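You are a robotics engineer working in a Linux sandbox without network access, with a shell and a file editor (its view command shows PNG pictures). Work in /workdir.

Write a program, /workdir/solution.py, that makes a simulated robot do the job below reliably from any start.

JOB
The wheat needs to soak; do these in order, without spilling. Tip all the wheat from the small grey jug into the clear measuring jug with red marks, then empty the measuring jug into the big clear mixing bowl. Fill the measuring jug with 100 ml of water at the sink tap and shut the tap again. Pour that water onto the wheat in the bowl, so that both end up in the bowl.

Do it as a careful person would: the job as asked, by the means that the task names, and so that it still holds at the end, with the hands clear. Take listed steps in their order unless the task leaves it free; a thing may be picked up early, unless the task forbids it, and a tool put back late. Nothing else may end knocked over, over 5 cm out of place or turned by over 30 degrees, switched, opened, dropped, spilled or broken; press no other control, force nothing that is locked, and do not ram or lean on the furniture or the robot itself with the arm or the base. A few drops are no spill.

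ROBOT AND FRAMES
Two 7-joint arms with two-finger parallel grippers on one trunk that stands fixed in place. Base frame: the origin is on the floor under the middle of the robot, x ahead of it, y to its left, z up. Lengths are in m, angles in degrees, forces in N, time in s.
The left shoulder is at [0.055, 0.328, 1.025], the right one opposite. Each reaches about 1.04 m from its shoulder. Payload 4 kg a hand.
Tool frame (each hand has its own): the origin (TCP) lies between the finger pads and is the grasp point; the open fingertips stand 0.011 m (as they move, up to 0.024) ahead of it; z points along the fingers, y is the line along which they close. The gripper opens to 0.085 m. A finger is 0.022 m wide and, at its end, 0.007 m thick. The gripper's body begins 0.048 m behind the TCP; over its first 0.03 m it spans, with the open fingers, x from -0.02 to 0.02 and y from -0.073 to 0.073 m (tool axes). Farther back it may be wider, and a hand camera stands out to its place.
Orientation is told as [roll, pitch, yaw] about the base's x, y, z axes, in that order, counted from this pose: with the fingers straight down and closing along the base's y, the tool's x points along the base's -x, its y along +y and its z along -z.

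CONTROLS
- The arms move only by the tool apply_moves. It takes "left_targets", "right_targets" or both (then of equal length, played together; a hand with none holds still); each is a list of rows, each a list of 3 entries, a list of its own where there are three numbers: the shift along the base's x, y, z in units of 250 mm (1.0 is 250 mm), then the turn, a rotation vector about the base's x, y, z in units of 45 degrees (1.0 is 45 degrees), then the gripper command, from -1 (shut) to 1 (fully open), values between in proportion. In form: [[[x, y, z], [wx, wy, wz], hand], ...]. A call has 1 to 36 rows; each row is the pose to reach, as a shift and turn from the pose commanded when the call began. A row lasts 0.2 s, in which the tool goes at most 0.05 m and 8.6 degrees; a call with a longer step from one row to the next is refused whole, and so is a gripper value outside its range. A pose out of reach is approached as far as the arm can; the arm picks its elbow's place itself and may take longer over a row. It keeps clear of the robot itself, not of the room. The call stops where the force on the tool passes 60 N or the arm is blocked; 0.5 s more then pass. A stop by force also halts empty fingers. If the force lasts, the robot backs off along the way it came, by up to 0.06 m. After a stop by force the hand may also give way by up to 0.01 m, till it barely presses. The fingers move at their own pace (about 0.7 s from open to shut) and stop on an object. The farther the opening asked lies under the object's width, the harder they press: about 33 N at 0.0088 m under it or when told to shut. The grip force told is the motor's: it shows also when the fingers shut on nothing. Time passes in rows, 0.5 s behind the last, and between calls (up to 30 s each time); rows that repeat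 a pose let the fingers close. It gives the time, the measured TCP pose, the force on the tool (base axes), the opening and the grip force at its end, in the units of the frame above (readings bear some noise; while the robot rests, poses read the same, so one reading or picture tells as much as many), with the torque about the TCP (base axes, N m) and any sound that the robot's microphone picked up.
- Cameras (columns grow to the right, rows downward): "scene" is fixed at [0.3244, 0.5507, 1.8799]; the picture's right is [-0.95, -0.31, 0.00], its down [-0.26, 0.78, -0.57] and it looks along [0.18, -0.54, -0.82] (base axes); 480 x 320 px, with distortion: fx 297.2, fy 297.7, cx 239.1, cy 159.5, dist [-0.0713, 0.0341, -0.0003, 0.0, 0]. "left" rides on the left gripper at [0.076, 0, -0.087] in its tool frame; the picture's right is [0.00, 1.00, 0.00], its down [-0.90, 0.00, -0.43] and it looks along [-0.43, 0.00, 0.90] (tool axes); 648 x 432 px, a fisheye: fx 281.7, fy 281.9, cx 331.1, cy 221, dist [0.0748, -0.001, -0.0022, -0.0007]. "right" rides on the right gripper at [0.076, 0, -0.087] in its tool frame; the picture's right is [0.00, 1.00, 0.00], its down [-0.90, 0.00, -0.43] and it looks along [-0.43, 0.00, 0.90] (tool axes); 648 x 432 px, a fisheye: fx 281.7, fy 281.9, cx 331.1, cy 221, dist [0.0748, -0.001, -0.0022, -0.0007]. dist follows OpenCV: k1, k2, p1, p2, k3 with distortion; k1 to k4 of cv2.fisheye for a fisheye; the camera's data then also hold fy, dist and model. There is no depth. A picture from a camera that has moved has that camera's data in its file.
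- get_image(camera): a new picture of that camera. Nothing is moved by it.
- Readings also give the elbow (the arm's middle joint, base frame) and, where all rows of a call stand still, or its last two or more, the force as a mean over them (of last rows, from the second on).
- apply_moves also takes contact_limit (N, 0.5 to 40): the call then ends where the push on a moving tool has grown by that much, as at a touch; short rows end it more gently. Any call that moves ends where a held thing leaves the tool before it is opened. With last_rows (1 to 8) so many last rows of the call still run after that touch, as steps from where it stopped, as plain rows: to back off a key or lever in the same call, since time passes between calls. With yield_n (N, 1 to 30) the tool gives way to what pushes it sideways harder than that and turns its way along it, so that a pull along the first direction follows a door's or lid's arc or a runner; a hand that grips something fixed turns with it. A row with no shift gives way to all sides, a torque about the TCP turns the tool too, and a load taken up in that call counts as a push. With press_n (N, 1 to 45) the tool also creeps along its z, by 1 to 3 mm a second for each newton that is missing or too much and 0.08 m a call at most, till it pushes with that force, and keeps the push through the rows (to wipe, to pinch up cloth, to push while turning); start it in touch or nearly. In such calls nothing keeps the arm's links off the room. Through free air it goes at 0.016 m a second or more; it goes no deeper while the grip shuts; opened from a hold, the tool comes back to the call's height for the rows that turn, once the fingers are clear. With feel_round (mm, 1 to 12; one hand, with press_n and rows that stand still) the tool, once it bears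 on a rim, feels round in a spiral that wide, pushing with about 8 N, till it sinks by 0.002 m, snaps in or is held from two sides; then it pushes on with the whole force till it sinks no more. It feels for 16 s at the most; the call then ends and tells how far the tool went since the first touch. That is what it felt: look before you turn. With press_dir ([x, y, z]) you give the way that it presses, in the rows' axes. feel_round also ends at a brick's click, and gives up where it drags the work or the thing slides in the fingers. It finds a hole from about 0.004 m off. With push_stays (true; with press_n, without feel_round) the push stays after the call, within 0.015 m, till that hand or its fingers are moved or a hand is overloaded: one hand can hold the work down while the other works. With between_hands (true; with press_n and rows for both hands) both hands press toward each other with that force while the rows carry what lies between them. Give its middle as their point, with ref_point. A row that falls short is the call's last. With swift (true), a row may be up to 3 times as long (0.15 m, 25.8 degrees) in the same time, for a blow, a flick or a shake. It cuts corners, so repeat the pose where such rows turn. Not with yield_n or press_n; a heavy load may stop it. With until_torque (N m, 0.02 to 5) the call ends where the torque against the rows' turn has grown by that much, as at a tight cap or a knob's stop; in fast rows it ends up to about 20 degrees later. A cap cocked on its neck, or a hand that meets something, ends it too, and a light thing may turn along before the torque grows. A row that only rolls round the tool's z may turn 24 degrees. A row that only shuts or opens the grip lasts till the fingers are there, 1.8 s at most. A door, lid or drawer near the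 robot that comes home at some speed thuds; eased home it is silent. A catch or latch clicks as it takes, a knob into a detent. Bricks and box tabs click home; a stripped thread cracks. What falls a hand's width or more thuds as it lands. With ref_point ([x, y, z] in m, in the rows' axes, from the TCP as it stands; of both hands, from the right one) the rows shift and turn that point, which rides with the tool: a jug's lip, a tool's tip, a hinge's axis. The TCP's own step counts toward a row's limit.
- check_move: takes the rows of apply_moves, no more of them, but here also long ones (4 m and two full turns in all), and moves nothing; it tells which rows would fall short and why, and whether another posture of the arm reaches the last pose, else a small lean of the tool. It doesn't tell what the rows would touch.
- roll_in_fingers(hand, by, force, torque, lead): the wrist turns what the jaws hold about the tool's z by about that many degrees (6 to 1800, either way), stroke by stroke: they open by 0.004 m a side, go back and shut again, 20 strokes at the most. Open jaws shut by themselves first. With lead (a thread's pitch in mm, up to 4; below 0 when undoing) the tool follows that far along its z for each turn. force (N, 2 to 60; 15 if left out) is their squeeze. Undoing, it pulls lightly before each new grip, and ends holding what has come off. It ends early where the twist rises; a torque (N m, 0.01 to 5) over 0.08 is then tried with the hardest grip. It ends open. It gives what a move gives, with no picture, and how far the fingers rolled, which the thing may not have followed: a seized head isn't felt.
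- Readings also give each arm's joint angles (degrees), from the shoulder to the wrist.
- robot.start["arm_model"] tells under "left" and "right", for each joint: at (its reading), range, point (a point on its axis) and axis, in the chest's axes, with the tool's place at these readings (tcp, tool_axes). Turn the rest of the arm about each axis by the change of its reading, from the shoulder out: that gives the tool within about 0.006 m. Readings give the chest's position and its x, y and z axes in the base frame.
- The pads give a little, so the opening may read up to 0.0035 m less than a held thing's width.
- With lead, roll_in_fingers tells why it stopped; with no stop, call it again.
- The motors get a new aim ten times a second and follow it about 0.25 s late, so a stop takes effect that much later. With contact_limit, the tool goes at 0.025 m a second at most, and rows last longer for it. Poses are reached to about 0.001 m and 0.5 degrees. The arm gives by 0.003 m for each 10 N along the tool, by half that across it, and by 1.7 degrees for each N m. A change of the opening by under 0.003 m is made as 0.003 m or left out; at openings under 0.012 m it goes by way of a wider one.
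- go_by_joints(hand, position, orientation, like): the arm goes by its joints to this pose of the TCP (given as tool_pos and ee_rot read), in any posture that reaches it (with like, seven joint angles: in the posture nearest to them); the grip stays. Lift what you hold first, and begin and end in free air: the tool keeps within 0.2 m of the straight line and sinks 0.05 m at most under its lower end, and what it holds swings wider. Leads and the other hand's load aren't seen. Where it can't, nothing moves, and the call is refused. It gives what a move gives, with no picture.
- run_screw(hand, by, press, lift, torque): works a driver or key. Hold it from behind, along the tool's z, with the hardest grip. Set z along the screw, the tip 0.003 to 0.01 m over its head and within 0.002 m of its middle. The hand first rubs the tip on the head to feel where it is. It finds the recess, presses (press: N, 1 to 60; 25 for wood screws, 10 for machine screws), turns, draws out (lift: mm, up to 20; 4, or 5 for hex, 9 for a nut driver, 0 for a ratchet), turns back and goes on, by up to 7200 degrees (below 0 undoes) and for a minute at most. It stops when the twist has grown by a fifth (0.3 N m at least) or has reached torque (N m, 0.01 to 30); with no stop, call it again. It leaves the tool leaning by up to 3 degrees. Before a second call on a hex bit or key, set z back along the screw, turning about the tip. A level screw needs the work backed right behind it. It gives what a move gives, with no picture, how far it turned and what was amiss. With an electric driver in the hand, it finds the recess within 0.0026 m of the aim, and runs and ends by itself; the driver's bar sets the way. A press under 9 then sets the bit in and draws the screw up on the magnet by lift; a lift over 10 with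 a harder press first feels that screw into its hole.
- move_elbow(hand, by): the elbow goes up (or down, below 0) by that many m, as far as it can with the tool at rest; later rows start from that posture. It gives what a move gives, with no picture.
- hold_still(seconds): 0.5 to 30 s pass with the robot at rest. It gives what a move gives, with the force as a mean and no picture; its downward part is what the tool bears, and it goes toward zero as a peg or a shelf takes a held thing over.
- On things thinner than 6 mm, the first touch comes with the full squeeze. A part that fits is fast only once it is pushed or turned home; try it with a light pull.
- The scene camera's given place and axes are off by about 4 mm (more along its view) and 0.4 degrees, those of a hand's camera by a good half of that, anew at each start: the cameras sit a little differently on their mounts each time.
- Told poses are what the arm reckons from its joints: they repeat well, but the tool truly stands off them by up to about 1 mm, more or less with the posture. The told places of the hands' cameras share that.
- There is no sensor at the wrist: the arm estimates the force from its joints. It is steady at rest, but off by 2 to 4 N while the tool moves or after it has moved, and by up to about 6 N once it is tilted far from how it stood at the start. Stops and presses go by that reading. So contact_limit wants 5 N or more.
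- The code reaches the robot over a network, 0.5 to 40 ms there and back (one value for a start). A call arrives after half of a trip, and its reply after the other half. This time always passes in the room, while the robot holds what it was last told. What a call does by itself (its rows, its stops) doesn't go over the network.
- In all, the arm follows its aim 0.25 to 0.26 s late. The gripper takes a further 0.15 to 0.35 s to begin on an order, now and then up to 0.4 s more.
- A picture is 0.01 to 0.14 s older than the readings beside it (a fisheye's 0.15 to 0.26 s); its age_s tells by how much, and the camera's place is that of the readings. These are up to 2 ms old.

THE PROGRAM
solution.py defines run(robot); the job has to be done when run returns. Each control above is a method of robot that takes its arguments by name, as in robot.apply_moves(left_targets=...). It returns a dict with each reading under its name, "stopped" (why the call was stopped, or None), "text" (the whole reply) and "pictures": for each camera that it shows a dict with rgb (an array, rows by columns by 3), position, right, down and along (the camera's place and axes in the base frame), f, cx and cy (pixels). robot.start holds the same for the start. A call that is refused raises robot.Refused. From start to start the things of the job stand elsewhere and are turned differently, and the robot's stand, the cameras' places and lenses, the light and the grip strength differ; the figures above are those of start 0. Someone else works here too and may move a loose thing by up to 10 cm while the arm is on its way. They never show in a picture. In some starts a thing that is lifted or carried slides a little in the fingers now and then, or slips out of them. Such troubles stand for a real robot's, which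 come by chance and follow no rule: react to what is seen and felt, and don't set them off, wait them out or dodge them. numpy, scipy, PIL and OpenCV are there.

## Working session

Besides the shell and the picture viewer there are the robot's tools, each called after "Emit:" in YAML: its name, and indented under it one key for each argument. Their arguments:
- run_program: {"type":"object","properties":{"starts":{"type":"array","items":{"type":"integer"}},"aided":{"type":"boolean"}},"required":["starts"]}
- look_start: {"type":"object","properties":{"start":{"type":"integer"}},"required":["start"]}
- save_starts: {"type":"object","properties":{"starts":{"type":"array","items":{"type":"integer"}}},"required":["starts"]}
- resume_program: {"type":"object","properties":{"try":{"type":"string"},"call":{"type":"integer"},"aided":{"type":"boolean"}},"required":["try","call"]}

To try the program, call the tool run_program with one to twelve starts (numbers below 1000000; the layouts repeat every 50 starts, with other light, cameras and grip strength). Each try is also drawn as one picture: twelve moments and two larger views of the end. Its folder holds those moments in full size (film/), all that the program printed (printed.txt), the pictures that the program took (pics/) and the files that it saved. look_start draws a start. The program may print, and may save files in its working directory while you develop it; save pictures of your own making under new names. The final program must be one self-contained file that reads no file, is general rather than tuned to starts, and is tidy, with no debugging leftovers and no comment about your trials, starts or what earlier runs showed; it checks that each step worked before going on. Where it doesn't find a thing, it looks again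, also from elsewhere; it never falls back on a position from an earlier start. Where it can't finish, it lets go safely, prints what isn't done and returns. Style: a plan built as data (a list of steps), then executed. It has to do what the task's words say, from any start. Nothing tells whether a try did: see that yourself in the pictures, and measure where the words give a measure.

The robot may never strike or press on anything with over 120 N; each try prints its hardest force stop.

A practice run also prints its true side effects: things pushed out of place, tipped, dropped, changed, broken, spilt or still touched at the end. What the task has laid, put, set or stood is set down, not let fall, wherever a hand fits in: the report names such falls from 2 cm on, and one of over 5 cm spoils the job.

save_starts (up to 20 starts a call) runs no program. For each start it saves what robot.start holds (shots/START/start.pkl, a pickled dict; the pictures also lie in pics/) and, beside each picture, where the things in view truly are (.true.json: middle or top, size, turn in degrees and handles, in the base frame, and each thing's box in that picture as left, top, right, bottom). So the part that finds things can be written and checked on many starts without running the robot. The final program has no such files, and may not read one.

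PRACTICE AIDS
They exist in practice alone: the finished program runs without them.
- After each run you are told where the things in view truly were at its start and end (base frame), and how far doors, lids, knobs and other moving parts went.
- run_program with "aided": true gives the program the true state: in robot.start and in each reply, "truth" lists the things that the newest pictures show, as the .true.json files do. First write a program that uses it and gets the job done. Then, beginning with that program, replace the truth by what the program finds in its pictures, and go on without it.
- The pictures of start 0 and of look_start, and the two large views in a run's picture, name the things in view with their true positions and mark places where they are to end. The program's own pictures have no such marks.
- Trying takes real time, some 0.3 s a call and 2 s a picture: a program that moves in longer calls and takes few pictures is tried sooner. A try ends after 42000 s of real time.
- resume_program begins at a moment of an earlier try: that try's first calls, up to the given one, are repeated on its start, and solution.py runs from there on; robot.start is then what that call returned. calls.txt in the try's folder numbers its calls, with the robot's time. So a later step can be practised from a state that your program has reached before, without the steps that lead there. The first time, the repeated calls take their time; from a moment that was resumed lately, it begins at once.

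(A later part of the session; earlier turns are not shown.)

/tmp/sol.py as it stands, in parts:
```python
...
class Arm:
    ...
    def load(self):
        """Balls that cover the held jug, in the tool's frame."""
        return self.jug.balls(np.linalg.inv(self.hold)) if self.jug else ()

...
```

```bash
cd /workdir; cat dev/p1_geometry.py dev/p2_room.py dev/p4_things.py
```

```text
from dataclasses import dataclass
from itertools import permutations, product
from typing import Callable

import cv2
import numpy as np
from scipy.spatial.transform import Rotation

X, Y, Z = np.eye(3)
FINGERS_DOWN = np.diag([-1.0, 1.0, -1.0])
COUNTER = 0.903


class Trouble(Exception):
    """A step cannot be done."""


class NoWay(Trouble):
    """An arm cannot get to where it is wanted."""


def first_way(action, options, complaint):
    """Do something with the first of some options that the arm has a way for."""
    for option in options:
        try:
            return action(option)
        except NoWay:
            continue
    raise NoWay(complaint)


# ---------------------------------------------------------------- geometry

def unit(v):
    v = np.asarray(v, float)
    return v / np.linalg.norm(v, axis=-1, keepdims=True)


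def bearing(degrees):
    a = np.radians(degrees)
    return np.stack([np.cos(a), np.sin(a), 0 * a], -1)


def wrap(degrees):
    return (degrees + 180.0) % 360.0 - 180.0


def spin(axis, degrees):
    return Rotation.from_rotvec(unit(axis) * np.radians(degrees)).as_matrix()


def pose(position=(0, 0, 0), rotation=np.eye(3)):
    T = np.eye(4)
    T[:3, :3], T[:3, 3] = rotation, position
    return T


def place(T, points):
    return np.asarray(points, float) @ T[:3, :3].T + T[:3, 3]


def shifted(T, by):
    return pose(by) @ T


def backed(T, distance):
    return T @ pose(-distance * Z)


def turned(T, point, axis, degrees):
    return pose(point, spin(axis, degrees)) @ pose(-np.asarray(point)) @ T


def standing(x, y, yaw):
    return pose((x, y, COUNTER), spin(Z, yaw))


def yaw_of(T):
    return np.degrees(np.arctan2(T[1, 0], T[0, 0]))


def pointing(heading, dip, roll=0.0):
    """Tool axes for fingers along a heading, dipped; with no roll the camera is on top."""
    return spin(Z, heading) @ spin(Y, dip) @ spin(X, roll) @ np.column_stack([Z, -Y, X])


def gap(A, B):
    """Distance and angle between two poses."""
    turn = Rotation.from_matrix(B[:3, :3] @ A[:3, :3].T).magnitude()
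    return np.linalg.norm(B[:3, 3] - A[:3, 3]), np.degrees(turn)


def between(A, B, share):
    turn = Rotation.from_matrix(B[:3, :3] @ A[:3, :3].T).as_rotvec()
    return pose(A[:3, 3] + share * (B[:3, 3] - A[:3, 3]), Rotation.from_rotvec(share * turn).as_matrix() @ A[:3, :3])


def resample(path, step, angle, ease=False):
    """Poses along a path, behind its first, at most a step and an angle apart."""
    lengths = [max(d / step, a / angle, 1e-6) for d, a in (gap(A, B) for A, B in zip(path, path[1:]))]
    marks = np.concatenate([[0], np.cumsum(lengths)])
    count = int(np.ceil(marks[-1])) + (3 if ease else 0)
    pace = np.ones(max(count, 1))
    if ease:
        pace = np.minimum(1, np.minimum(np.arange(1, count + 1), np.arange(count, 0, -1)) / 4)
    out = []
    for s in np.cumsum(pace) / pace.sum() * marks[-1]:
        i = min(np.searchsorted(marks, s), len(lengths)) - 1
        out.append(between(path[i], path[i + 1], min(1.0, (s - marks[i]) / lengths[i])))
    return out


# ---------------------------------------------------------------- the kitchen
# Fixed fittings, measured from the front right corner of the sink's steel top.

KITCHEN_EDGES = [  # the ends of straight edges at the height of the counter
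    ((-0.088, -0.46), (-0.088, 0.80)), ((-0.08, -0.471), (0.40, -0.471)),                # counter
    ((0.0, 0.01), (0.0, 0.85)), ((0.01, 0.0), (0.22, 0.0)), ((0.47, 0.10), (0.47, 0.58)),  # the sink's top
    ((0.033, 0.29), (0.033, 0.51)), ((0.38, 0.29), (0.38, 0.51)),                        # big basin
    ((0.08, 0.24), (0.33, 0.24)), ((0.08, 0.558), (0.33, 0.558)),
    ((0.045, 0.07), (0.045, 0.16)), ((0.292, 0.07), (0.292, 0.16)),                      # small basin
    ((0.08, 0.037), (0.26, 0.037)), ((0.08, 0.198), (0.26, 0.198))]
LEVER_END, LEVER_PIVOT = np.array([0.345, 0.20, 1.055]), np.array([0.43, 0.20, 1.03])
OUTLET = np.array([0.26, 0.312, 1.033])
BOXES = [  # lower and upper corners
    ((-0.09, -1.00, 0.00), (0.60, 2.00, 0.905)),   # counter
    ((0.17, -0.21, 0.90), (0.39, -0.01, 0.932)),   # scale
    ((0.12, -0.25, 1.48), (0.60, 2.00, 2.50)),     # wall cupboard
    ((0.30, -1.00, 1.38), (0.60, -0.25, 2.50)),    # wall shelf
    ((0.40, -1.00, 0.90), (0.60, 0.12, 1.50)),     # what hangs and stands at the wall
    ((0.44, 0.12, 0.90), (0.60, 0.40, 1.50)),
    ((0.36, 0.40, 0.90), (0.60, 2.00, 1.50)),
    ((0.12, 0.64, 0.90), (0.60, 2.00, 1.12)),      # draining board
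    ((0.00, -0.90, 0.80), (0.27, -0.58, 1.07)),    # toaster
    ((-1.50, -1.50, 0.00), (0.60, -0.90, 2.50)),   # door
    ((-0.34, -0.90, 1.00), (-0.15, -0.82, 1.08)),  # its handle
]
POSTS = [  # x, y, radius, foot, top
    (0.312, -0.35, 0.085, 0.90, 1.15),   # kettle
    (0.200, -0.38, 0.035, 0.90, 1.11),   # its handle
    (0.260, 0.312, 0.020, 1.03, 1.077),  # the tap's spout
    (0.300, 0.284, 0.015, 1.01, 1.07),
    (0.420, 0.200, 0.025, 0.90, 1.05),   # the tap's column
]
OWN_BOXES = [((-0.20, -0.45, 0.60), (0.18, 0.45, 0.76))]
OWN_POSTS = [(-0.10, 0.0, 0.06, 0.0, 1.9), (0.0, 0.0, 0.13, 1.68, 1.95)]


class Obstacles:
    """Boxes, upright cylinders and balls in the base frame."""

    def __init__(self, corner, posts=(), balls=()):
        at = np.append(corner, 0)
        self.boxes = np.array([np.array(b) + at for b in BOXES] + OWN_BOXES)
        self.posts = np.array([np.add(p, [*corner, 0, 0, 0]) for p in POSTS] + OWN_POSTS + list(posts))
        self.balls = np.reshape(balls, (-1, 4))

    def distance(self, points):
        p = points[..., None, :].astype(np.float32)
        out = np.maximum(self.boxes[:, 0] - p, p - self.boxes[:, 1])
        best = (np.linalg.norm(np.maximum(out, 0), axis=-1) + np.minimum(out.max(-1), 0)).min(-1)
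        across = np.linalg.norm(p[..., :2] - self.posts[:, :2], axis=-1) - self.posts[:, 2]
        along = np.maximum(self.posts[:, 3] - p[..., 2], p[..., 2] - self.posts[:, 4])
        to_posts = np.hypot(np.maximum(across, 0), np.maximum(along, 0)) + np.minimum(np.maximum(across, along), 0)
        best = np.minimum(best, to_posts.min(-1))
        if len(self.balls):
            best = np.minimum(best, (np.linalg.norm(p - self.balls[:, :3], axis=-1) - self.balls[:, 3]).min(-1))
        return best



# ---------------------------------------------------------------- the jugs
# A jug's frame lies under its middle, with x toward the handle.

HOOK_OPENING, HOOK_WIDTHS = 0.028, (0.006, 0.021)  # of the fingers before and in a grip on a handle
HOOK_HEIGHTS = (0.0, 0.0, 0.002, -0.002)           # by which they are raised there, attempt by attempt


@dataclass(frozen=True, eq=False)
class Jug:
    name: str
    wall: tuple       # radius and height, from the foot to the rim
    lip: float        # how far the spout reaches from the axis
    spout: float      # half the angle that the spout takes of the rim
    handle: tuple     # its middle line: x and z
    section: tuple    # half the handle's thickness and width
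    opaque: bool
    hand: str         # the hand that pours with it
    bar: tuple        # where that hand takes the handle: x and z
    dip: float        # of its fingers there
    from_above: tuple # grips for standing it elsewhere
    opening: float    # of the fingers before such a grip
    widths: tuple     # least and most that the fingers read in such a grip
    headings: tuple   # of that hand while it pours
    station: tuple    # where it stands ready, in the kitchen's frame: x, y and yaw

    @property
    def radius(self):
        return max(r for r, _ in self.wall)

    @property
    def height(self):
        return self.wall[-1][1]

    @property
    def hook(self):
        """The grip for pouring: one finger inside the handle, the other outside."""
        return backed(pose((self.bar[0], 0, self.bar[1]), pointing(90 if self.hand == 'right' else -90, self.dip)), 0.004)

    def balls(self, T):
        """Balls that cover the jug at a pose."""
        r, h = self.radius, self.height
        own = [(*(0.55 * r * bearing(a) + z * Z), 0.52 * r) for a in range(0, 360, 60) for z in np.linspace(0.52 * r, h - 0.4 * r, 4)]
        own += [(x, 0, z, 0.012) for x, z in self.handle] + [(0.01 - self.lip, 0, h - 0.005, 0.011)]
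        return np.column_stack([place(T, np.array(own)[:, :3]), np.array(own)[:, 3]])


GREY = Jug(
    name='grey jug', lip=0.043, spout=36, opaque=True, section=(0.006, 0.0065),
    wall=((0.029, 0.0), (0.0345, 0.010), (0.036, 0.025), (0.0335, 0.042), (0.0323, 0.06), (0.034, 0.0775)),
    handle=((0.041, 0.064), (0.064, 0.0625), (0.0725, 0.0568), (0.077, 0.045), (0.0736, 0.0306), (0.0663, 0.0235), (0.044, 0.02)),
    hand='right', bar=(0.075, 0.0425), dip=10, headings=(85, 80, 90), station=(-0.005, -0.335, -45),
    from_above=tuple(pose((0, 0, 0.045), pointing(heading, 90)) for heading in (0, 180)),
    opening=0.085, widths=(0.058, 0.078))
MEASURING = Jug(
    name='measuring jug', lip=0.0715, spout=33, opaque=False, section=(0.005, 0.0115),
    wall=((0.0488, 0.0), (0.059, 0.1463)),
    handle=((0.062, 0.134), (0.0855, 0.133), (0.0952, 0.1222), (0.0972, 0.105), (0.0947, 0.069), (0.0939, 0.03)),
    hand='left', bar=(0.0965, 0.095), dip=18, headings=(-10, -5, -15), station=(0.018, -0.158, 40),
    from_above=tuple(pose(rotation=spin(Z, side)) @ pose((0.057, 0, 0.13), spin(Y, 4) @ pointing(90, dip, roll))
                     for side in (70, -70, 120, -120) for dip, roll in ((90, 0), (90, 180), (72, 0), (108, 180))),
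    opening=0.04, widths=(0.0015, 0.012))
BOWL_RADIUS, BOWL_RIM, BOWL_FLOOR = 0.115, 1.061, 0.94
BOWL_PLACE = (0.29, -0.11)  # the scale, in the kitchen's frame


def pouring(jug, mouth, radius, heading, tilts):
    """Poses of a jug that tips over its spout into a round mouth, with its wall and foot clear of that rim.

    The jug swings a little as it tips, so that the hand keeps its heading.
    """
    side, inset, poses = (1 if jug.hand == 'right' else -1), 0.2 * radius, []
    for tilt in tilts:
        a = np.radians(tilt)
        toward = heading + side * (90 + jug.dip * np.sin(a))
        over_rim = min(jug.height * np.cos(a), (radius - inset) / max(np.tan(a), 1e-3)) if tilt < 90 else 0.0
        height = 0.1 * radius + 0.004 + over_rim + 0.015 * np.clip((120 - tilt) / 40, 0, 1)
        R = spin(np.cross(Z, bearing(toward)), tilt) @ spin(Z, toward + 180)
        poses.append(pose(mouth + height * Z - inset * bearing(toward) - R @ (-jug.lip, 0, jug.height), R))
    return poses
```

```bash
cd /workdir; for s in 0 4 6 12 28 30; do echo == $s; ls -la --time-style=full-iso runs/018_start$s | head -20; tail -3 runs/018_start$s/calls.txt 2>/dev/null| cut -c1-250; grep . runs/018_start$s/printed.txt | tail -5 | cut -c1-200; done
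```

```text
== 0
total 96
drwxr-xr-x  4 agent agent  4096 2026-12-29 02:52:55.796782584 +0000 .
drwxr-xr-x 35 agent agent  4096 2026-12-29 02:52:55.292782607 +0000 ..
drwxr-xr-x  2 agent agent 12288 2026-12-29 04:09:20.376138349 +0000 .link
drwxr-xr-x  2 agent agent  4096 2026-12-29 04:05:57.418693246 +0000 pics
-rw-r--r--  1 agent agent  5818 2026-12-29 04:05:57.548585805 +0000 printed.txt
-rw-r--r--  1 agent agent 64646 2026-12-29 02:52:55.300572884 +0000 solution.py
   begin left n=156 t=354.8 q=[22, 27, -2, 98, -25, -34, 16] w=0.0097 z=1.1981 F=[1.5, 3.3, -4.2]
    find_hold [27] t 354.8  measuring jug off 11mm/12d [0.62]
   begin left n=158 t=359.5 q=[26, 26, 0, 98, -37, -32, 27] w=0.0097 z=1.1966 F=[0.7, 0.6, -5.2]
    find_hold [28] t 359.5  measuring jug off 14mm/11d [0.54]
    find_bowl [29] t 359.5  [-1. -1.] 
== 4
total 15804
drwxr-xr-x  4 agent agent     4096 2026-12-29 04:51:02.760464317 +0000 .
drwxr-xr-x 35 agent agent     4096 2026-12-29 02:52:55.292782607 +0000 ..
-rw-r--r--  1 agent agent     4119 1970-01-01 00:00:00.000000000 +0000 calls.txt
drwxr-xr-x  2 agent agent     4096 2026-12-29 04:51:02.680464320 +0000 film
-rw-r--r--  1 agent agent  1635776 1970-01-01 00:00:00.000000000 +0000 film.png
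-rw-r--r--  1 agent agent   212921 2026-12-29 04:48:45.816470467 +0000 log.pkl
drwxr-xr-x  2 agent agent     4096 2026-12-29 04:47:46.847439087 +0000 pics
-rw-r--r--  1 agent agent    10250 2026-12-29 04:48:45.848470465 +0000 printed.txt
-rw-r--r--  1 agent agent    64646 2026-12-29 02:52:55.298865406 +0000 solution.py
-rw-r--r--  1 agent agent 14228099 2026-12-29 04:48:45.840470466 +0000 views.pkl
178 407.1 s apply_moves
179 410.5 s go_by_joints
180 413.8 s go_by_joints
  [173 t=398.5] stopped in row 7 (left hand): the force on the tool changed by as much as was asked; the commanded pose now lies on the row's line, as far along as the tool got
   lower left n=173 t=398.5 q=[12, 33, -27, 120, 15, -39, 7] w=0.0099 z=1.0226 F=[-1.8, 1.1, -1.4]
    confirm_jug [34] t 404.6  measuring jug err 1mm/0d prior 24mm/1d [0.73]
   begin left n=180 t=413.8 q=[5, -20, -6, 94, -1, 66, -1] w=0.0282 z=1.2698 F=[-3.1, -0.3, 0.7]
done: put the jugs down and take the hands away
== 6
total 96
drwxr-xr-x  4 agent agent  4096 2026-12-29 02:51:21.868786803 +0000 .
drwxr-xr-x 35 agent agent  4096 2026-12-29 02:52:55.292782607 +0000 ..
drwxr-xr-x  2 agent agent 12288 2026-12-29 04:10:01.565484444 +0000 .link
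drwxr-xr-x  2 agent agent  4096 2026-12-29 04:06:26.625834787 +0000 pics
-rw-r--r--  1 agent agent  6059 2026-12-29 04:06:26.780584492 +0000 printed.txt
-rw-r--r--  1 agent agent 64646 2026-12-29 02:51:20.606359883 +0000 solution.py
   begin left n=162 t=363.4 q=[26, 36, 10, 66, 34, 13, -47] w=0.0097 z=1.1825 F=[-1.4, 2.0, -2.0]
    find_hold [29] t 363.4  measuring jug off 9mm/4d [0.45]
   begin left n=164 t=367.8 q=[26, 36, 11, 67, 36, 11, -46] w=0.0097 z=1.1938 F=[-2.1, 1.3, -1.5]
    find_hold [30] t 367.8 NONE measuring jug off None [0.39]
    find_bowl [31] t 367.8  [-1.  1.] 
== 12
total 96
drwxr-xr-x  4 agent agent  4096 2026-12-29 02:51:18.908786935 +0000 .
drwxr-xr-x 35 agent agent  4096 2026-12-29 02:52:55.292782607 +0000 ..
drwxr-xr-x  2 agent agent 12288 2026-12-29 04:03:50.278701374 +0000 .link
drwxr-xr-x  2 agent agent  4096 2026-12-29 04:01:35.335237762 +0000 pics
-rw-r--r--  1 agent agent  5267 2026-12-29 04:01:35.512597573 +0000 printed.txt
-rw-r--r--  1 agent agent 64646 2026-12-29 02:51:18.342462326 +0000 solution.py
   begin right n=150 t=331.7 q=[0, -8, 1, 86, 6, 62, -9] w=0.0297 z=1.2702 F=[0.7, -1.1, -0.6]
done: draw the water and shut the tap
   begin left n=154 t=343.1 q=[36, 45, 19, 54, 26, 13, -43] w=0.0095 z=1.1901 F=[0.5, -1.1, -2.3]
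    find_hold [24] t 343.1  measuring jug off 6mm/4d [0.55]
    find_bowl [25] t 343.1  [-4. -2.] 
== 28
total 17436
drwxr-xr-x  4 agent agent     4096 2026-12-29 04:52:38.028460038 +0000 .
drwxr-xr-x 35 agent agent     4096 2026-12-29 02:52:55.292782607 +0000 ..
-rw-r--r--  1 agent agent     4932 1970-01-01 00:00:00.000000000 +0000 calls.txt
drwxr-xr-x  2 agent agent     4096 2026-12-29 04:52:37.968460041 +0000 film
-rw-r--r--  1 agent agent  1551379 1970-01-01 00:00:00.000000000 +0000 film.png
-rw-r--r--  1 agent agent   258604 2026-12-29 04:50:18.040592291 +0000 log.pkl
drwxr-xr-x  2 agent agent     4096 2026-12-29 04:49:14.782085901 +0000 pics
-rw-r--r--  1 agent agent    11934 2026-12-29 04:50:18.064466324 +0000 printed.txt
-rw-r--r--  1 agent agent    64646 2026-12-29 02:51:19.492786909 +0000 solution.py
-rw-r--r--  1 agent agent 15933611 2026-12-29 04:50:18.064466324 +0000 views.pkl
212 475.5 s apply_moves
213 479.1 s go_by_joints
214 482.4 s go_by_joints
  [207 t=467.2] stopped in row 14 (left hand): the force on the tool changed by as much as was asked; the commanded pose now lies on the row's line, as far along as the tool got
   lower left n=207 t=467.2 q=[51, 36, 12, 110, 16, -41, -18] w=0.0095 z=1.0098 F=[1.0, -1.6, 4.1]
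    confirm_jug [38] t 473.1  measuring jug err 1mm/0d prior 6mm/5d [0.7]
   begin left n=214 t=482.4 q=[34, -13, -6, 90, 19, 68, -32] w=0.0275 z=1.2699 F=[1.9, 0.7, 0.7]
done: put the jugs down and take the hands away
== 30
total 96
drwxr-xr-x  4 agent agent  4096 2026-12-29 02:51:20.080786883 +0000 .
drwxr-xr-x 35 agent agent  4096 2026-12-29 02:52:55.292782607 +0000 ..
drwxr-xr-x  2 agent agent 12288 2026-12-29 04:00:04.291905065 +0000 .link
drwxr-xr-x  2 agent agent  4096 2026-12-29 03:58:25.031579921 +0000 pics
-rw-r--r--  1 agent agent  5309 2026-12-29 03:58:25.252606117 +0000 printed.txt
-rw-r--r--  1 agent agent 64646 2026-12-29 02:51:19.501768874 +0000 solution.py
   begin right n=148 t=325.2 q=[8, -7, 1, 85, -2, 62, 4] w=0.0295 z=1.2709 F=[0.0, 0.8, 2.8]
done: draw the water and shut the tap
   begin left n=151 t=337.2 q=[35, 38, 27, 71, 28, 0, -47] w=0.0097 z=1.1932 F=[0.5, 0.6, -2.7]
    find_hold [25] t 337.2  measuring jug off 7mm/5d [0.48]
    find_bowl [26] t 337.2  [-4. -1.] 
```

```bash
cd /workdir; for s in 4 28; do echo == $s; ls -l --time-style=full-iso runs/018_start$s/pics | grep png | awk '{print $7,$9}' | cut -c1-8,19- | tr '\n' ';'; echo; done; for s in 0 30; do echo == $s; ls -l --time-style=full-iso runs/018_start$s/pics | grep png | awk '{print $7,$9}' | cut -c1-8,19- | tr '\n' ';'; echo; done; grep . runs/018_start4/printed.txt | tail -42 | cut -c1-170
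```

```text
== 4
00:00:00 000_left.png;00:00:00 000_right.png;00:00:00 000_scene.png;00:00:00 012_left.png;00:00:00 013_right.png;00:00:00 019_right.png;00:00:00 021_right.png;00:00:00 033_right.png;00:00:00 039_right.png;00:00:00 042_right.png;00:00:00 054_right.png;00:00:00 062_left.png;00:00:00 064_left.png;00:00:00 069_left.png;00:00:00 077_right.png;00:00:00 080_right.png;00:00:00 085_right.png;00:00:00 090_right.png;00:00:00 092_right.png;00:00:00 103_right.png;00:00:00 110_right.png;00:00:00 116_right.png;00:00:00 122_left.png;00:00:00 125_left.png;00:00:00 127_left.png;00:00:00 128_right.png;00:00:00 137_right.png;00:00:00 142_left.png;00:00:00 144_left.png;00:00:00 146_left.png;00:00:00 158_right.png;00:00:00 164_right.png;00:00:00 171_right.png;00:00:00 194_left.png;00:00:00 196_left.png;00:00:00 197_right.png;00:00:00 204_right.png;00:00:00 208_left.png;00:00:00 215_left.png;
== 28
00:00:00 000_left.png;00:00:00 000_right.png;00:00:00 000_scene.png;00:00:00 011_left.png;00:00:00 012_right.png;00:00:00 018_right.png;00:00:00 020_left.png;00:00:00 023_right.png;00:00:00 029_right.png;00:00:00 031_right.png;00:00:00 043_right.png;00:00:00 049_right.png;00:00:00 052_right.png;00:00:00 063_right.png;00:00:00 068_right.png;00:00:00 071_right.png;00:00:00 082_right.png;00:00:00 089_right.png;00:00:00 091_right.png;00:00:00 102_right.png;00:00:00 109_left.png;00:00:00 111_left.png;00:00:00 116_left.png;00:00:00 124_right.png;00:00:00 127_right.png;00:00:00 131_right.png;00:00:00 136_right.png;00:00:00 147_right.png;00:00:00 154_right.png;00:00:00 160_right.png;00:00:00 165_left.png;00:00:00 166_right.png;00:00:00 176_right.png;00:00:00 181_left.png;00:00:00 193_right.png;00:00:00 199_right.png;00:00:00 207_right.png;00:00:00 229_left.png;00:00:00 232_left.png;00:00:00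 233_right.png;00:00:00 241_right.png;00:00:00 245_left.png;00:00:00 251_left.png;
== 0
00:00:00 000_left.png;00:00:00 000_right.png;00:00:00 000_scene.png;00:00:00 012_left.png;00:00:00 013_right.png;00:00:00 020_right.png;00:00:00 023_right.png;00:00:00 035_right.png;00:00:00 042_right.png;00:00:00 044_right.png;00:00:00 057_right.png;00:00:00 065_left.png;00:00:00 068_left.png;00:00:00 073_left.png;00:00:00 081_right.png;00:00:00 083_right.png;00:00:00 088_right.png;00:00:00 093_right.png;00:00:00 096_right.png;00:00:00 106_right.png;00:00:00 113_right.png;00:00:00 119_right.png;00:00:00 125_left.png;00:00:00 128_left.png;00:00:00 129_right.png;00:00:00 137_right.png;00:00:00 142_left.png;00:00:00 144_left.png;00:00:00 156_right.png;00:00:00 162_right.png;00:00:00 169_right.png;00:00:00 192_left.png;00:00:00 195_left.png;00:00:00 196_right.png;
== 30
00:00:00 000_left.png;00:00:00 000_right.png;00:00:00 000_scene.png;00:00:00 012_left.png;00:00:00 013_right.png;00:00:00 019_right.png;00:00:00 021_right.png;00:00:00 033_right.png;00:00:00 038_right.png;00:00:00 040_right.png;00:00:00 054_right.png;00:00:00 062_left.png;00:00:00 065_left.png;00:00:00 070_left.png;00:00:00 079_right.png;00:00:00 081_right.png;00:00:00 086_right.png;00:00:00 091_right.png;00:00:00 102_right.png;00:00:00 109_right.png;00:00:00 115_right.png;00:00:00 121_left.png;00:00:00 122_right.png;00:00:00 131_right.png;00:00:00 136_left.png;00:00:00 138_left.png;00:00:00 150_right.png;00:00:00 156_right.png;00:00:00 159_right.png;00:00:00 165_right.png;00:00:00 186_left.png;00:00:00 187_right.png;
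    find_hold [23] t 232.3  measuring jug off 16mm/8d [0.47]
    find_bowl [24] t 232.3  [-1. -3.] 
   begin right n=106 t=258.1 q=[10, 5, -4, 114, -15, 16, 19] w=0.0282 z=1.0703 F=[-3.3, -1.0, 0.4]
    brown 25 [-0.08  0.02  0.3 ] >.35: 0.05
   begin right n=108 t=261.6 q=[4, -21, -2, 94, -4, 66, 4] w=0.0282 z=1.2708 F=[-1.2, -1.3, -0.8]
done: empty the measuring jug into the bowl
   begin left n=110 t=269.8 q=[-28, 22, 14, 123, 68, -68, -37] w=0.0096 z=1.1074 F=[-0.6, 0.5, -3.1]
    find_hold [26] t 269.8  measuring jug off 18mm/15d [0.65]
   begin left n=111 t=269.8 q=[-28, 22, 14, 123, 68, -68, -37] w=0.0096 z=1.1074 F=[-0.6, 0.5, -3.1]
   begin left n=112 t=274.0 q=[-28, 20, 15, 124, 68, -67, -37] w=0.0096 z=1.1115 F=[-2.8, 0.8, -2.3]
    find_hold [27] t 274.0  measuring jug off 14mm/14d [0.54]
   begin left n=113 t=274.0 q=[-28, 20, 15, 124, 68, -67, -37] w=0.0096 z=1.1115 F=[-2.8, 0.8, -2.3]
   begin left n=114 t=278.6 q=[-29, 21, 15, 121, 71, -68, -40] w=0.0096 z=1.1102 F=[-2.5, 1.4, -2.1]
    find_hold [28] t 278.6  measuring jug off 18mm/15d [0.6]
   begin right n=120 t=296.6 q=[40, 52, -10, 88, -28, -57, -64] w=0.0314 z=1.0518 F=[-3.8, -1.3, 1.5]
    lever 305.4 [3.2]
    flow 5 5.1
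    lever 310.4 [3.2]
    flow 8 5.54
    lever 316.6 [3.3]
    flow 12 5.68
   run_tap right n=142 t=321.7 q=[39, 61, -7, 64, -31, -42, -59] w=0.0093 z=1.0549 F=[-4.7, -2.1, 5.6]
   shut_tap right n=145 t=325.5 q=[39, 62, -7, 64, -30, -42, -59] w=0.0301 z=1.0534 F=[-3.3, -2.8, 1.0]
    flow 5 0.2
   begin right n=153 t=340.7 q=[5, -20, -1, 94, -3, 66, 4] w=0.0301 z=1.2706 F=[-1.7, -0.1, -0.1]
done: draw the water and shut the tap
   begin left n=157 t=354.9 q=[27, 28, 2, 97, -27, -35, 21] w=0.0099 z=1.2000 F=[-5.5, 2.1, -2.2]
    find_hold [29] t 354.9  measuring jug off 18mm/22d [0.49]
   begin left n=159 t=359.6 q=[25, 31, 0, 101, -20, -48, 13] w=0.0099 z=1.1954 F=[-3.1, 1.2, -2.5]
    find_hold [30] t 359.6  measuring jug off 16mm/23d [0.52]
    find_bowl [31] t 359.6  [-2. -1.] 
   begin right n=166 t=383.3 q=[11, 5, -3, 114, -14, 16, 18] w=0.0301 z=1.0708 F=[-2.0, -1.6, -0.5]
    brown 32 [-0.03  0.1   0.15] >.35: 0.0
   begin right n=168 t=386.9 q=[5, -21, -1, 94, -3, 66, 4] w=0.0301 z=1.2701 F=[-1.0, -0.9, -0.1]
done: pour the water onto the wheat
   begin left n=170 t=391.3 q=[-3, 19, -44, 108, 25, -13, -9] w=0.0099 z=1.1697 F=[-1.2, 1.3, -1.1]
    find_hold [33] t 391.3  measuring jug off 19mm/27d [0.62]
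  [173 t=398.5] stopped in row 7 (left hand): the force on the tool changed by as much as was asked; the commanded pose now lies on the row's line, as far along as the to
   lower left n=173 t=398.5 q=[12, 33, -27, 120, 15, -39, 7] w=0.0099 z=1.0226 F=[-1.8, 1.1, -1.4]
    confirm_jug [34] t 404.6  measuring jug err 1mm/0d prior 24mm/1d [0.73]
   begin left n=180 t=413.8 q=[5, -20, -6, 94, -1, 66, -1] w=0.0282 z=1.2698 F=[-3.1, -0.3, 0.7]
done: put the jugs down and take the hands away
```

```bash
cd /workdir; cat dev/log.py; cat runs/018_start4/calls.txt | awk '{printf "%s:%s:%s ", $1,$2,substr($4,1,5)}'; echo; for r in 016_start1 014_start0 014_start19 013_start2; do echo == $r;  ls -l --time-style=full-iso runs/$r/pics | grep png | awk '{print $7,$9}' | cut -c1-8,19- | tr '\n' ';'; echo; done
```

```text
import pickle,sys,numpy as np
_,L=pickle.load(open(f'/workdir/runs/{sys.argv[1]}/log.pkl','rb'))
a,b=int(sys.argv[2]),int(sys.argv[3])
for n,name,kw,_,r in L:
    if a<=n<=b:
        print(n,name[:5],r['t'],'R',r['right_tool_pos'],r['right_ft_force'],r['right_gripper_width'],'L',r.get('left_mean force',r['left_ft_force']), (r['stopped'] or '')[:30])
1:3.2:apply 2:4.9:apply 3:8.2:go_by 4:11.2:go_by 5:14.3:go_by 6:17.6:go_by 7:20.7:go_by 8:23.8:go_by 9:23.8:get_i 10:23.9:get_i 11:29.1:apply 12:32.9:go_by 13:34.3:apply 14:34.3:get_i 15:36.0:apply 16:36.0:get_i 17:37.6:apply 18:40.1:apply 19:42.4:apply 20:44.0:apply 21:46.5:apply 22:48.8:apply 23:50.7:apply 24:52.4:apply 25:52.4:get_i 26:55.2:apply 27:58.5:go_by 28:61.0:go_by 29:62.3:apply 30:62.3:get_i 31:64.9:apply 32:64.9:get_i 33:66.6:apply 34:69.7:apply 35:71.6:apply 36:73.1:apply 37:79.3:apply 38:81.7:apply 39:83.8:apply 40:86.5:apply 41:86.5:get_i 42:90.3:go_by 43:92.6:apply 44:96.1:go_by 45:99.4:go_by 46:100.7:apply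 47:100.7:get_i 48:102.9:apply 49:102.9:get_i 50:104.5:apply 51:107.4:apply 52:109.3:apply 53:109.3:get_i 54:113.1:apply 55:118.1:go_by 56:121.1:go_by 57:124.1:go_by 58:125.4:apply 59:125.4:get_i 60:128.0:apply 61:128.0:get_i 62:130.0:apply 63:132.9:apply 64:134.8:apply 65:134.9:get_i 66:141.8:apply 67:144.2:go_by 68:145.9:go_by 69:145.9:get_i 70:151.5:go_by 71:151.5:get_i 72:158.6:apply 73:163.5:apply 74:168.5:apply 75:170.2:apply 76:176.5:apply 77:178.7:go_by 78:180.3:go_by 79:180.3:get_i 80:187.0:apply 81:189.4:apply 82:191.3:apply 83:193.2:apply 84:195.7:apply 85:195.7:get_i 86:198.4:apply 87:202.5:go_by 88:205.6:go_by 89:208.6:go_by 90:208.6:get_i 91:210.6:go_by 92:213.8:apply 93:218.0:go_by 94:220.4:go_by 95:220.4:get_i 96:225.6:go_by 97:225.7:get_i 98:232.3:go_by 99:232.4:get_i 100:235.4:get_i 101:238.7:apply 102:243.0:apply 103:247.1:apply 104:248.8:apply 105:254.7:apply 106:258.1:go_by 107:258.1:get_i 108:261.6:go_by 109:266.4:go_by 110:269.8:go_by 111:269.8:get_i 112:274.0:go_by 113:274.0:get_i 114:278.6:go_by 115:278.6:get_i 116:284.4:apply 117:287.3:apply 118:288.8:apply 119:292.8:go_by 120:296.6:go_by 121:301.3:apply 122:303.4:apply 123:304.4:apply 124:305.4:hold_ 125:305.4:get_i 126:306.4:hold_ 127:307.4:hold_ 128:308.4:hold_ 129:309.4:hold_ 130:310.4:hold_ 131:310.5:get_i 132:311.5:hold_ 133:312.5:hold_ 134:313.5:hold_ 135:314.5:hold_ 136:315.5:hold_ 137:316.6:hold_ 138:316.6:get_i 139:317.6:hold_ 140:318.6:hold_ 141:319.6:hold_ 142:321.7:apply 143:322.6:apply 144:323.6:apply 145:325.5:apply 146:326.5:hold_ 147:327.5:hold_ 148:328.5:hold_ 149:329.5:hold_ 150:330.5:hold_ 151:332.8:apply 152:336.9:go_by 153:340.7:go_by 154:344.6:apply 155:346.7:apply 156:351.2:go_by 157:354.9:go_by 158:354.9:get_i 159:359.6:go_by 160:359.6:get_i 161:362.3:get_i 162:365.9:apply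 163:372.4:apply 164:374.1:apply 165:379.8:apply 166:383.3:go_by 167:383.3:get_i 168:386.9:go_by 169:389.3:go_by 170:391.3:go_by 171:391.3:get_i 172:396.5:apply 173:398.5:apply 174:400.4:apply 175:402.1:apply 176:404.6:apply 177:404.7:get_i 178:407.1:apply 179:410.5:go_by 180:413.8:go_by 
== 016_start1

== 014_start0

== 014_start19

== 013_start2
ls: cannot access 'runs/016_start1/pics': No such file or directory
ls: cannot access 'runs/014_start0/pics': No such file or directory
ls: cannot access 'runs/014_start19/pics': No such file or directory
ls: cannot access 'runs/013_start2/pics': No such file or directory
```

```bash
cd /workdir
cat > /tmp/w.py <<'E'
import pickle,sys,numpy as np
for run in sys.argv[1:]:
    _,L=pickle.load(open(f'/workdir/runs/{run}/log.pkl','rb'))
    idx=[i for i,(n,name,kw,_,r) in enumerate(L) if name=='hold_still' or 'left_mean force' in r and r['right_tool_pos'][2]<1.08 and r['right_tool_pos'][1]>0.05]
    idx=[i for i in idx if L[i][4]['right_tool_pos'][1]>0.05]
    print('==',run)
    prev=None
    for i in range(idx[0]-2,idx[-1]+2):
        n,name,kw,_,r=L[i]; F=r.get('left_mean force',r['left_ft_force'])
        rate='' if prev is None else '%.1f'%((prev[1]-F[2])/0.00981/max(1e-3,r['t']-prev[0]))
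        print(n,name[:5],len(kw.get('right_targets',[])) or kw.get('seconds'),r['t'],'z',r['right_tool_pos'][2],'Fr',r['right_ft_force'][2],'L',F,r.get('left_torque'),rate); prev=(r['t'],F[2])
E
python /tmp/w.py 018_start4 018_start28 016_start1 | cut -c1-130
```

```text
== 018_start4
120 go_by None 296.6 z 1.0518 Fr 1.5 L [-4.0, 0.3, -1.3] [0.03, -0.3, 0.42] 
121 apply 21 301.3 z 1.053 Fr 1.4 L [-3.8, 0.7, -1.1] [0.0, -0.3, 0.32] -4.3
122 apply 5 303.4 z 1.055 Fr 3.8 L [-3.94, 0.69, -1.0] [0.0, -0.29, 0.33] -4.9
123 apply 2 304.4 z 1.0603 Fr 1.7 L [-3.9, 0.6, -0.9] [0.01, -0.27, 0.35] -10.2
124 hold_ 0.5 305.4 z 1.0603 Fr 1.4 L [-3.92, 0.71, -1.09] [0.01, -0.28, 0.35] 19.4
126 hold_ 0.5 306.4 z 1.0603 Fr 1.5 L [-3.93, 0.69, -1.13] [0.02, -0.29, 0.35] 4.1
127 hold_ 0.5 307.4 z 1.0603 Fr 1.2 L [-3.94, 0.7, -1.19] [0.01, -0.29, 0.34] 6.1
128 hold_ 0.5 308.4 z 1.0603 Fr 1.4 L [-3.95, 0.7, -1.23] [0.03, -0.3, 0.34] 4.1
129 hold_ 0.5 309.4 z 1.0603 Fr 1.0 L [-3.95, 0.7, -1.29] [0.03, -0.3, 0.35] 6.1
130 hold_ 0.5 310.4 z 1.0603 Fr 1.0 L [-3.96, 0.72, -1.33] [0.03, -0.29, 0.33] 4.1
132 hold_ 0.5 311.5 z 1.0603 Fr 1.0 L [-3.97, 0.69, -1.4] [0.03, -0.31, 0.33] 6.5
133 hold_ 0.5 312.5 z 1.0603 Fr 1.3 L [-3.99, 0.69, -1.49] [0.04, -0.31, 0.33] 9.2
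134 hold_ 0.5 313.5 z 1.0603 Fr 1.1 L [-4.01, 0.72, -1.53] [0.04, -0.31, 0.34] 4.1
135 hold_ 0.5 314.5 z 1.0603 Fr 1.0 L [-4.05, 0.7, -1.58] [0.05, -0.33, 0.35] 5.1
136 hold_ 0.5 315.5 z 1.0603 Fr 1.3 L [-4.04, 0.69, -1.64] [0.06, -0.32, 0.34] 6.1
137 hold_ 0.5 316.6 z 1.0603 Fr 1.3 L [-4.04, 0.68, -1.7] [0.05, -0.32, 0.34] 5.6
139 hold_ 0.5 317.6 z 1.0603 Fr 1.1 L [-4.01, 0.68, -1.77] [0.07, -0.31, 0.35] 7.1
140 hold_ 0.5 318.6 z 1.0603 Fr 1.1 L [-4.02, 0.67, -1.81] [0.07, -0.33, 0.33] 4.1
141 hold_ 0.5 319.6 z 1.0603 Fr 1.2 L [-4.01, 0.67, -1.87] [0.08, -0.31, 0.35] 6.1
142 apply 8 321.7 z 1.0549 Fr 5.6 L [-4.0, 0.6, -2.0] [0.08, -0.34, 0.33] 6.3
143 apply 2 322.6 z 1.0549 Fr 6.2 L [-4.0, 0.6, -2.0] [0.08, -0.33, 0.34] 0.0
144 apply 2 323.6 z 1.0549 Fr 4.8 L [-4.1, 0.6, -2.2] [0.07, -0.36, 0.35] 20.4
145 apply 5 325.5 z 1.0534 Fr 1.0 L [-4.09, 0.59, -2.09] [0.07, -0.35, 0.33] -5.9
146 hold_ 0.5 326.5 z 1.0535 Fr 0.9 L [-4.08, 0.61, -2.1] [0.07, -0.33, 0.34] 1.0
147 hold_ 0.5 327.5 z 1.0534 Fr 1.0 L [-4.09, 0.58, -2.09] [0.08, -0.34, 0.33] -1.0
148 hold_ 0.5 328.5 z 1.0534 Fr 1.0 L [-4.11, 0.57, -2.08] [0.08, -0.35, 0.34] -1.0
149 hold_ 0.5 329.5 z 1.0534 Fr 0.9 L [-4.11, 0.56, -2.11] [0.08, -0.35, 0.35] 3.1
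150 hold_ 0.5 330.5 z 1.0534 Fr 0.9 L [-4.13, 0.57, -2.1] [0.09, -0.33, 0.34] -1.0
151 apply 9 332.8 z 1.0518 Fr 1.5 L [-4.2, 0.4, -1.7] [0.1, -0.35, 0.42] -17.7
== 018_start28
152 go_by None 361.8 z 1.0517 Fr 2.8 L [1.2, -3.5, 0.7] [0.46, 0.26, 0.53] 
153 apply 20 366.3 z 1.0536 Fr 1.9 L [1.1, -3.6, 0.8] [0.47, 0.27, 0.54] -2.3
154 apply 5 368.4 z 1.0548 Fr 4.5 L [1.16, -3.46, 0.71] [0.44, 0.27, 0.53] 4.4
155 apply 2 370.2 z 1.0595 Fr 1.3 L [1.3, -3.5, 0.9] [0.42, 0.32, 0.54] -10.8
156 hold_ 0.5 371.2 z 1.0596 Fr 0.4 L [1.32, -3.58, 0.79] [0.46, 0.31, 0.55] 11.2
158 hold_ 0.5 372.3 z 1.0596 Fr -0.1 L [1.31, -3.58, 0.73] [0.45, 0.33, 0.54] 5.6
159 hold_ 0.5 373.3 z 1.0597 Fr -0.2 L [1.3, -3.58, 0.72] [0.44, 0.32, 0.56] 1.0
160 hold_ 0.5 374.3 z 1.0598 Fr -0.5 L [1.29, -3.56, 0.74] [0.45, 0.33, 0.54] -2.0
161 hold_ 0.5 375.3 z 1.0598 Fr -0.7 L [1.27, -3.55, 0.7] [0.45, 0.32, 0.55] 4.1
162 hold_ 0.5 376.3 z 1.0599 Fr -0.6 L [1.28, -3.54, 0.67] [0.44, 0.33, 0.55] 3.1
164 hold_ 0.5 377.3 z 1.0599 Fr -0.6 L [1.31, -3.56, 0.61] [0.48, 0.33, 0.54] 6.1
165 hold_ 0.5 378.4 z 1.06 Fr -0.3 L [1.32, -3.55, 0.54] [0.48, 0.33, 0.53] 6.5
166 hold_ 0.5 379.4 z 1.06 Fr -0.3 L [1.33, -3.55, 0.47] [0.48, 0.33, 0.53] 7.1
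167 hold_ 0.5 380.4 z 1.06 Fr -0.1 L [1.35, -3.57, 0.41] [0.48, 0.31, 0.54] 6.1
168 hold_ 0.5 381.4 z 1.06 Fr 0.0 L [1.37, -3.56, 0.37] [0.48, 0.32, 0.56] 4.1
169 hold_ 0.5 382.4 z 1.0604 Fr 0.1 L [1.35, -3.57, 0.31] [0.5, 0.31, 0.56] 6.1
171 hold_ 0.5 383.4 z 1.0604 Fr 0.1 L [1.33, -3.57, 0.27] [0.49, 0.33, 0.57] 4.1
172 hold_ 0.5 384.4 z 1.0604 Fr 0.2 L [1.33, -3.57, 0.23] [0.5, 0.3, 0.55] 4.1
173 hold_ 0.5 385.5 z 1.0604 Fr 0.2 L [1.3, -3.58, 0.17] [0.51, 0.32, 0.54] 5.6
174 hold_ 0.5 386.5 z 1.0604 Fr 0.2 L [1.31, -3.6, 0.12] [0.51, 0.32, 0.56] 5.1
175 apply 5 388.0 z 1.0546 Fr 3.6 L [1.6, -3.6, 0.4] [0.57, 0.37, 0.54] -19.0
176 apply 2 388.9 z 1.0546 Fr 4.8 L [1.7, -3.7, 0.4] [0.58, 0.38, 0.55] 0.0
177 apply 2 389.8 z 1.0547 Fr 3.5 L [1.6, -3.7, 0.5] [0.59, 0.38, 0.53] -11.3
178 apply 5 392.7 z 1.0537 Fr 1.2 L [1.6, -3.66, 0.4] [0.58, 0.39, 0.56] 3.5
179 hold_ 0.5 393.7 z 1.0537 Fr 1.1 L [1.61, -3.69, 0.39] [0.57, 0.37, 0.55] 1.0
180 hold_ 0.5 394.7 z 1.0537 Fr 1.1 L [1.61, -3.71, 0.41] [0.6, 0.37, 0.55] -2.0
181 hold_ 0.5 395.7 z 1.0537 Fr 1.2 L [1.58, -3.7, 0.4] [0.59, 0.4, 0.56] 1.0
182 hold_ 0.5 396.7 z 1.0537 Fr 1.2 L [1.6, -3.72, 0.37] [0.57, 0.37, 0.52] 3.1
183 hold_ 0.5 397.7 z 1.0537 Fr 1.2 L [1.6, -3.69, 0.41] [0.59, 0.38, 0.54] -4.1
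184 apply 9 400.0 z 1.0521 Fr 2.5 L [1.8, -3.8, 0.7] [0.58, 0.45, 0.56] -12.9
== 016_start1
118 go_by None 275.7 z 1.0515 Fr 1.4 L [0.0, -1.6, -2.3] [-0.27, 0.17, 0.17] 
119 apply 21 280.4 z 1.0526 Fr 1.5 L [-1.6, -1.4, -2.5] [-0.3, 0.06, 0.26] 4.3
120 apply 5 282.6 z 1.054 Fr 4.1 L [-1.6, -1.55, -2.55] [-0.3, 0.05, 0.29] 2.3
121 apply 2 283.5 z 1.0596 Fr -0.7 L [-1.4, -0.9, -2.1] [-0.28, 0.12, 0.18] -51.0
122 hold_ 0.5 284.5 z 1.0596 Fr -1.7 L [-1.33, -1.04, -2.09] [-0.27, 0.12, 0.19] -1.0
123 hold_ 0.5 285.5 z 1.0596 Fr -2.5 L [-1.32, -1.04, -2.17] [-0.26, 0.11, 0.2] 8.2
124 hold_ 0.5 286.5 z 1.0596 Fr -2.7 L [-1.35, -1.06, -2.21] [-0.27, 0.11, 0.2] 4.1
125 hold_ 0.5 287.5 z 1.0596 Fr -2.9 L [-1.35, -1.07, -2.21] [-0.26, 0.1, 0.19] 0.0
126 hold_ 0.5 288.5 z 1.0597 Fr -2.9 L [-1.35, -1.06, -2.27] [-0.25, 0.11, 0.2] 6.1
127 hold_ 0.5 289.5 z 1.0597 Fr -2.8 L [-1.35, -1.05, -2.33] [-0.25, 0.12, 0.2] 6.1
129 hold_ 0.5 290.5 z 1.0597 Fr -2.7 L [-1.36, -1.06, -2.39] [-0.26, 0.11, 0.19] 6.1
130 hold_ 0.5 291.5 z 1.0597 Fr -2.7 L [-1.36, -1.05, -2.47] [-0.24, 0.1, 0.19] 8.2
131 hold_ 0.5 292.5 z 1.0598 Fr -2.7 L [-1.36, -1.06, -2.53] [-0.23, 0.12, 0.2] 6.1
132 hold_ 0.5 293.5 z 1.0598 Fr -2.7 L [-1.35, -1.06, -2.59] [-0.24, 0.11, 0.19] 6.1
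133 hold_ 0.5 294.5 z 1.0598 Fr -2.6 L [-1.33, -1.05, -2.65] [-0.23, 0.1, 0.2] 6.1
134 hold_ 0.5 295.5 z 1.0598 Fr -2.5 L [-1.34, -1.02, -2.72] [-0.22, 0.11, 0.19] 7.1
135 hold_ 0.5 296.5 z 1.0598 Fr -2.4 L [-1.36, -1.03, -2.78] [-0.22, 0.1, 0.2] 6.1
136 hold_ 0.5 297.5 z 1.0598 Fr -2.4 L [-1.35, -1.02, -2.84] [-0.21, 0.11, 0.19] 6.1
137 apply 5 299.0 z 1.0543 Fr 5.0 L [-1.0, -0.2, -2.1] [-0.18, 0.2, 0.07] -50.3
138 apply 2 299.9 z 1.0543 Fr 6.1 L [-1.1, -0.1, -2.1] [-0.19, 0.19, 0.06] 0.0
139 apply 2 300.9 z 1.0544 Fr 4.8 L [-1.2, -0.2, -2.1] [-0.18, 0.2, 0.08] 0.0
140 apply 5 302.8 z 1.053 Fr 1.1 L [-1.04, -0.11, -2.11] [-0.17, 0.21, 0.07] 0.5
141 hold_ 0.5 303.8 z 1.0529 Fr 1.1 L [-1.04, -0.11, -2.1] [-0.19, 0.19, 0.05] -1.0
142 hold_ 0.5 304.8 z 1.0529 Fr 1.2 L [-1.05, -0.12, -2.11] [-0.19, 0.19, 0.07] 1.0
143 hold_ 0.5 305.8 z 1.0529 Fr 1.1 L [-1.06, -0.1, -2.1] [-0.19, 0.19, 0.06] -1.0
144 hold_ 0.5 306.8 z 1.0529 Fr 1.2 L [-1.05, -0.09, -2.11] [-0.18, 0.19, 0.08] 1.0
145 hold_ 0.5 307.8 z 1.0529 Fr 1.2 L [-1.06, -0.1, -2.14] [-0.18, 0.2, 0.07] 3.1
146 apply 9 310.1 z 1.0524 Fr 2.6 L [-1.1, -0.6, -1.7] [-0.16, 0.24, 0.14] -19.5
```

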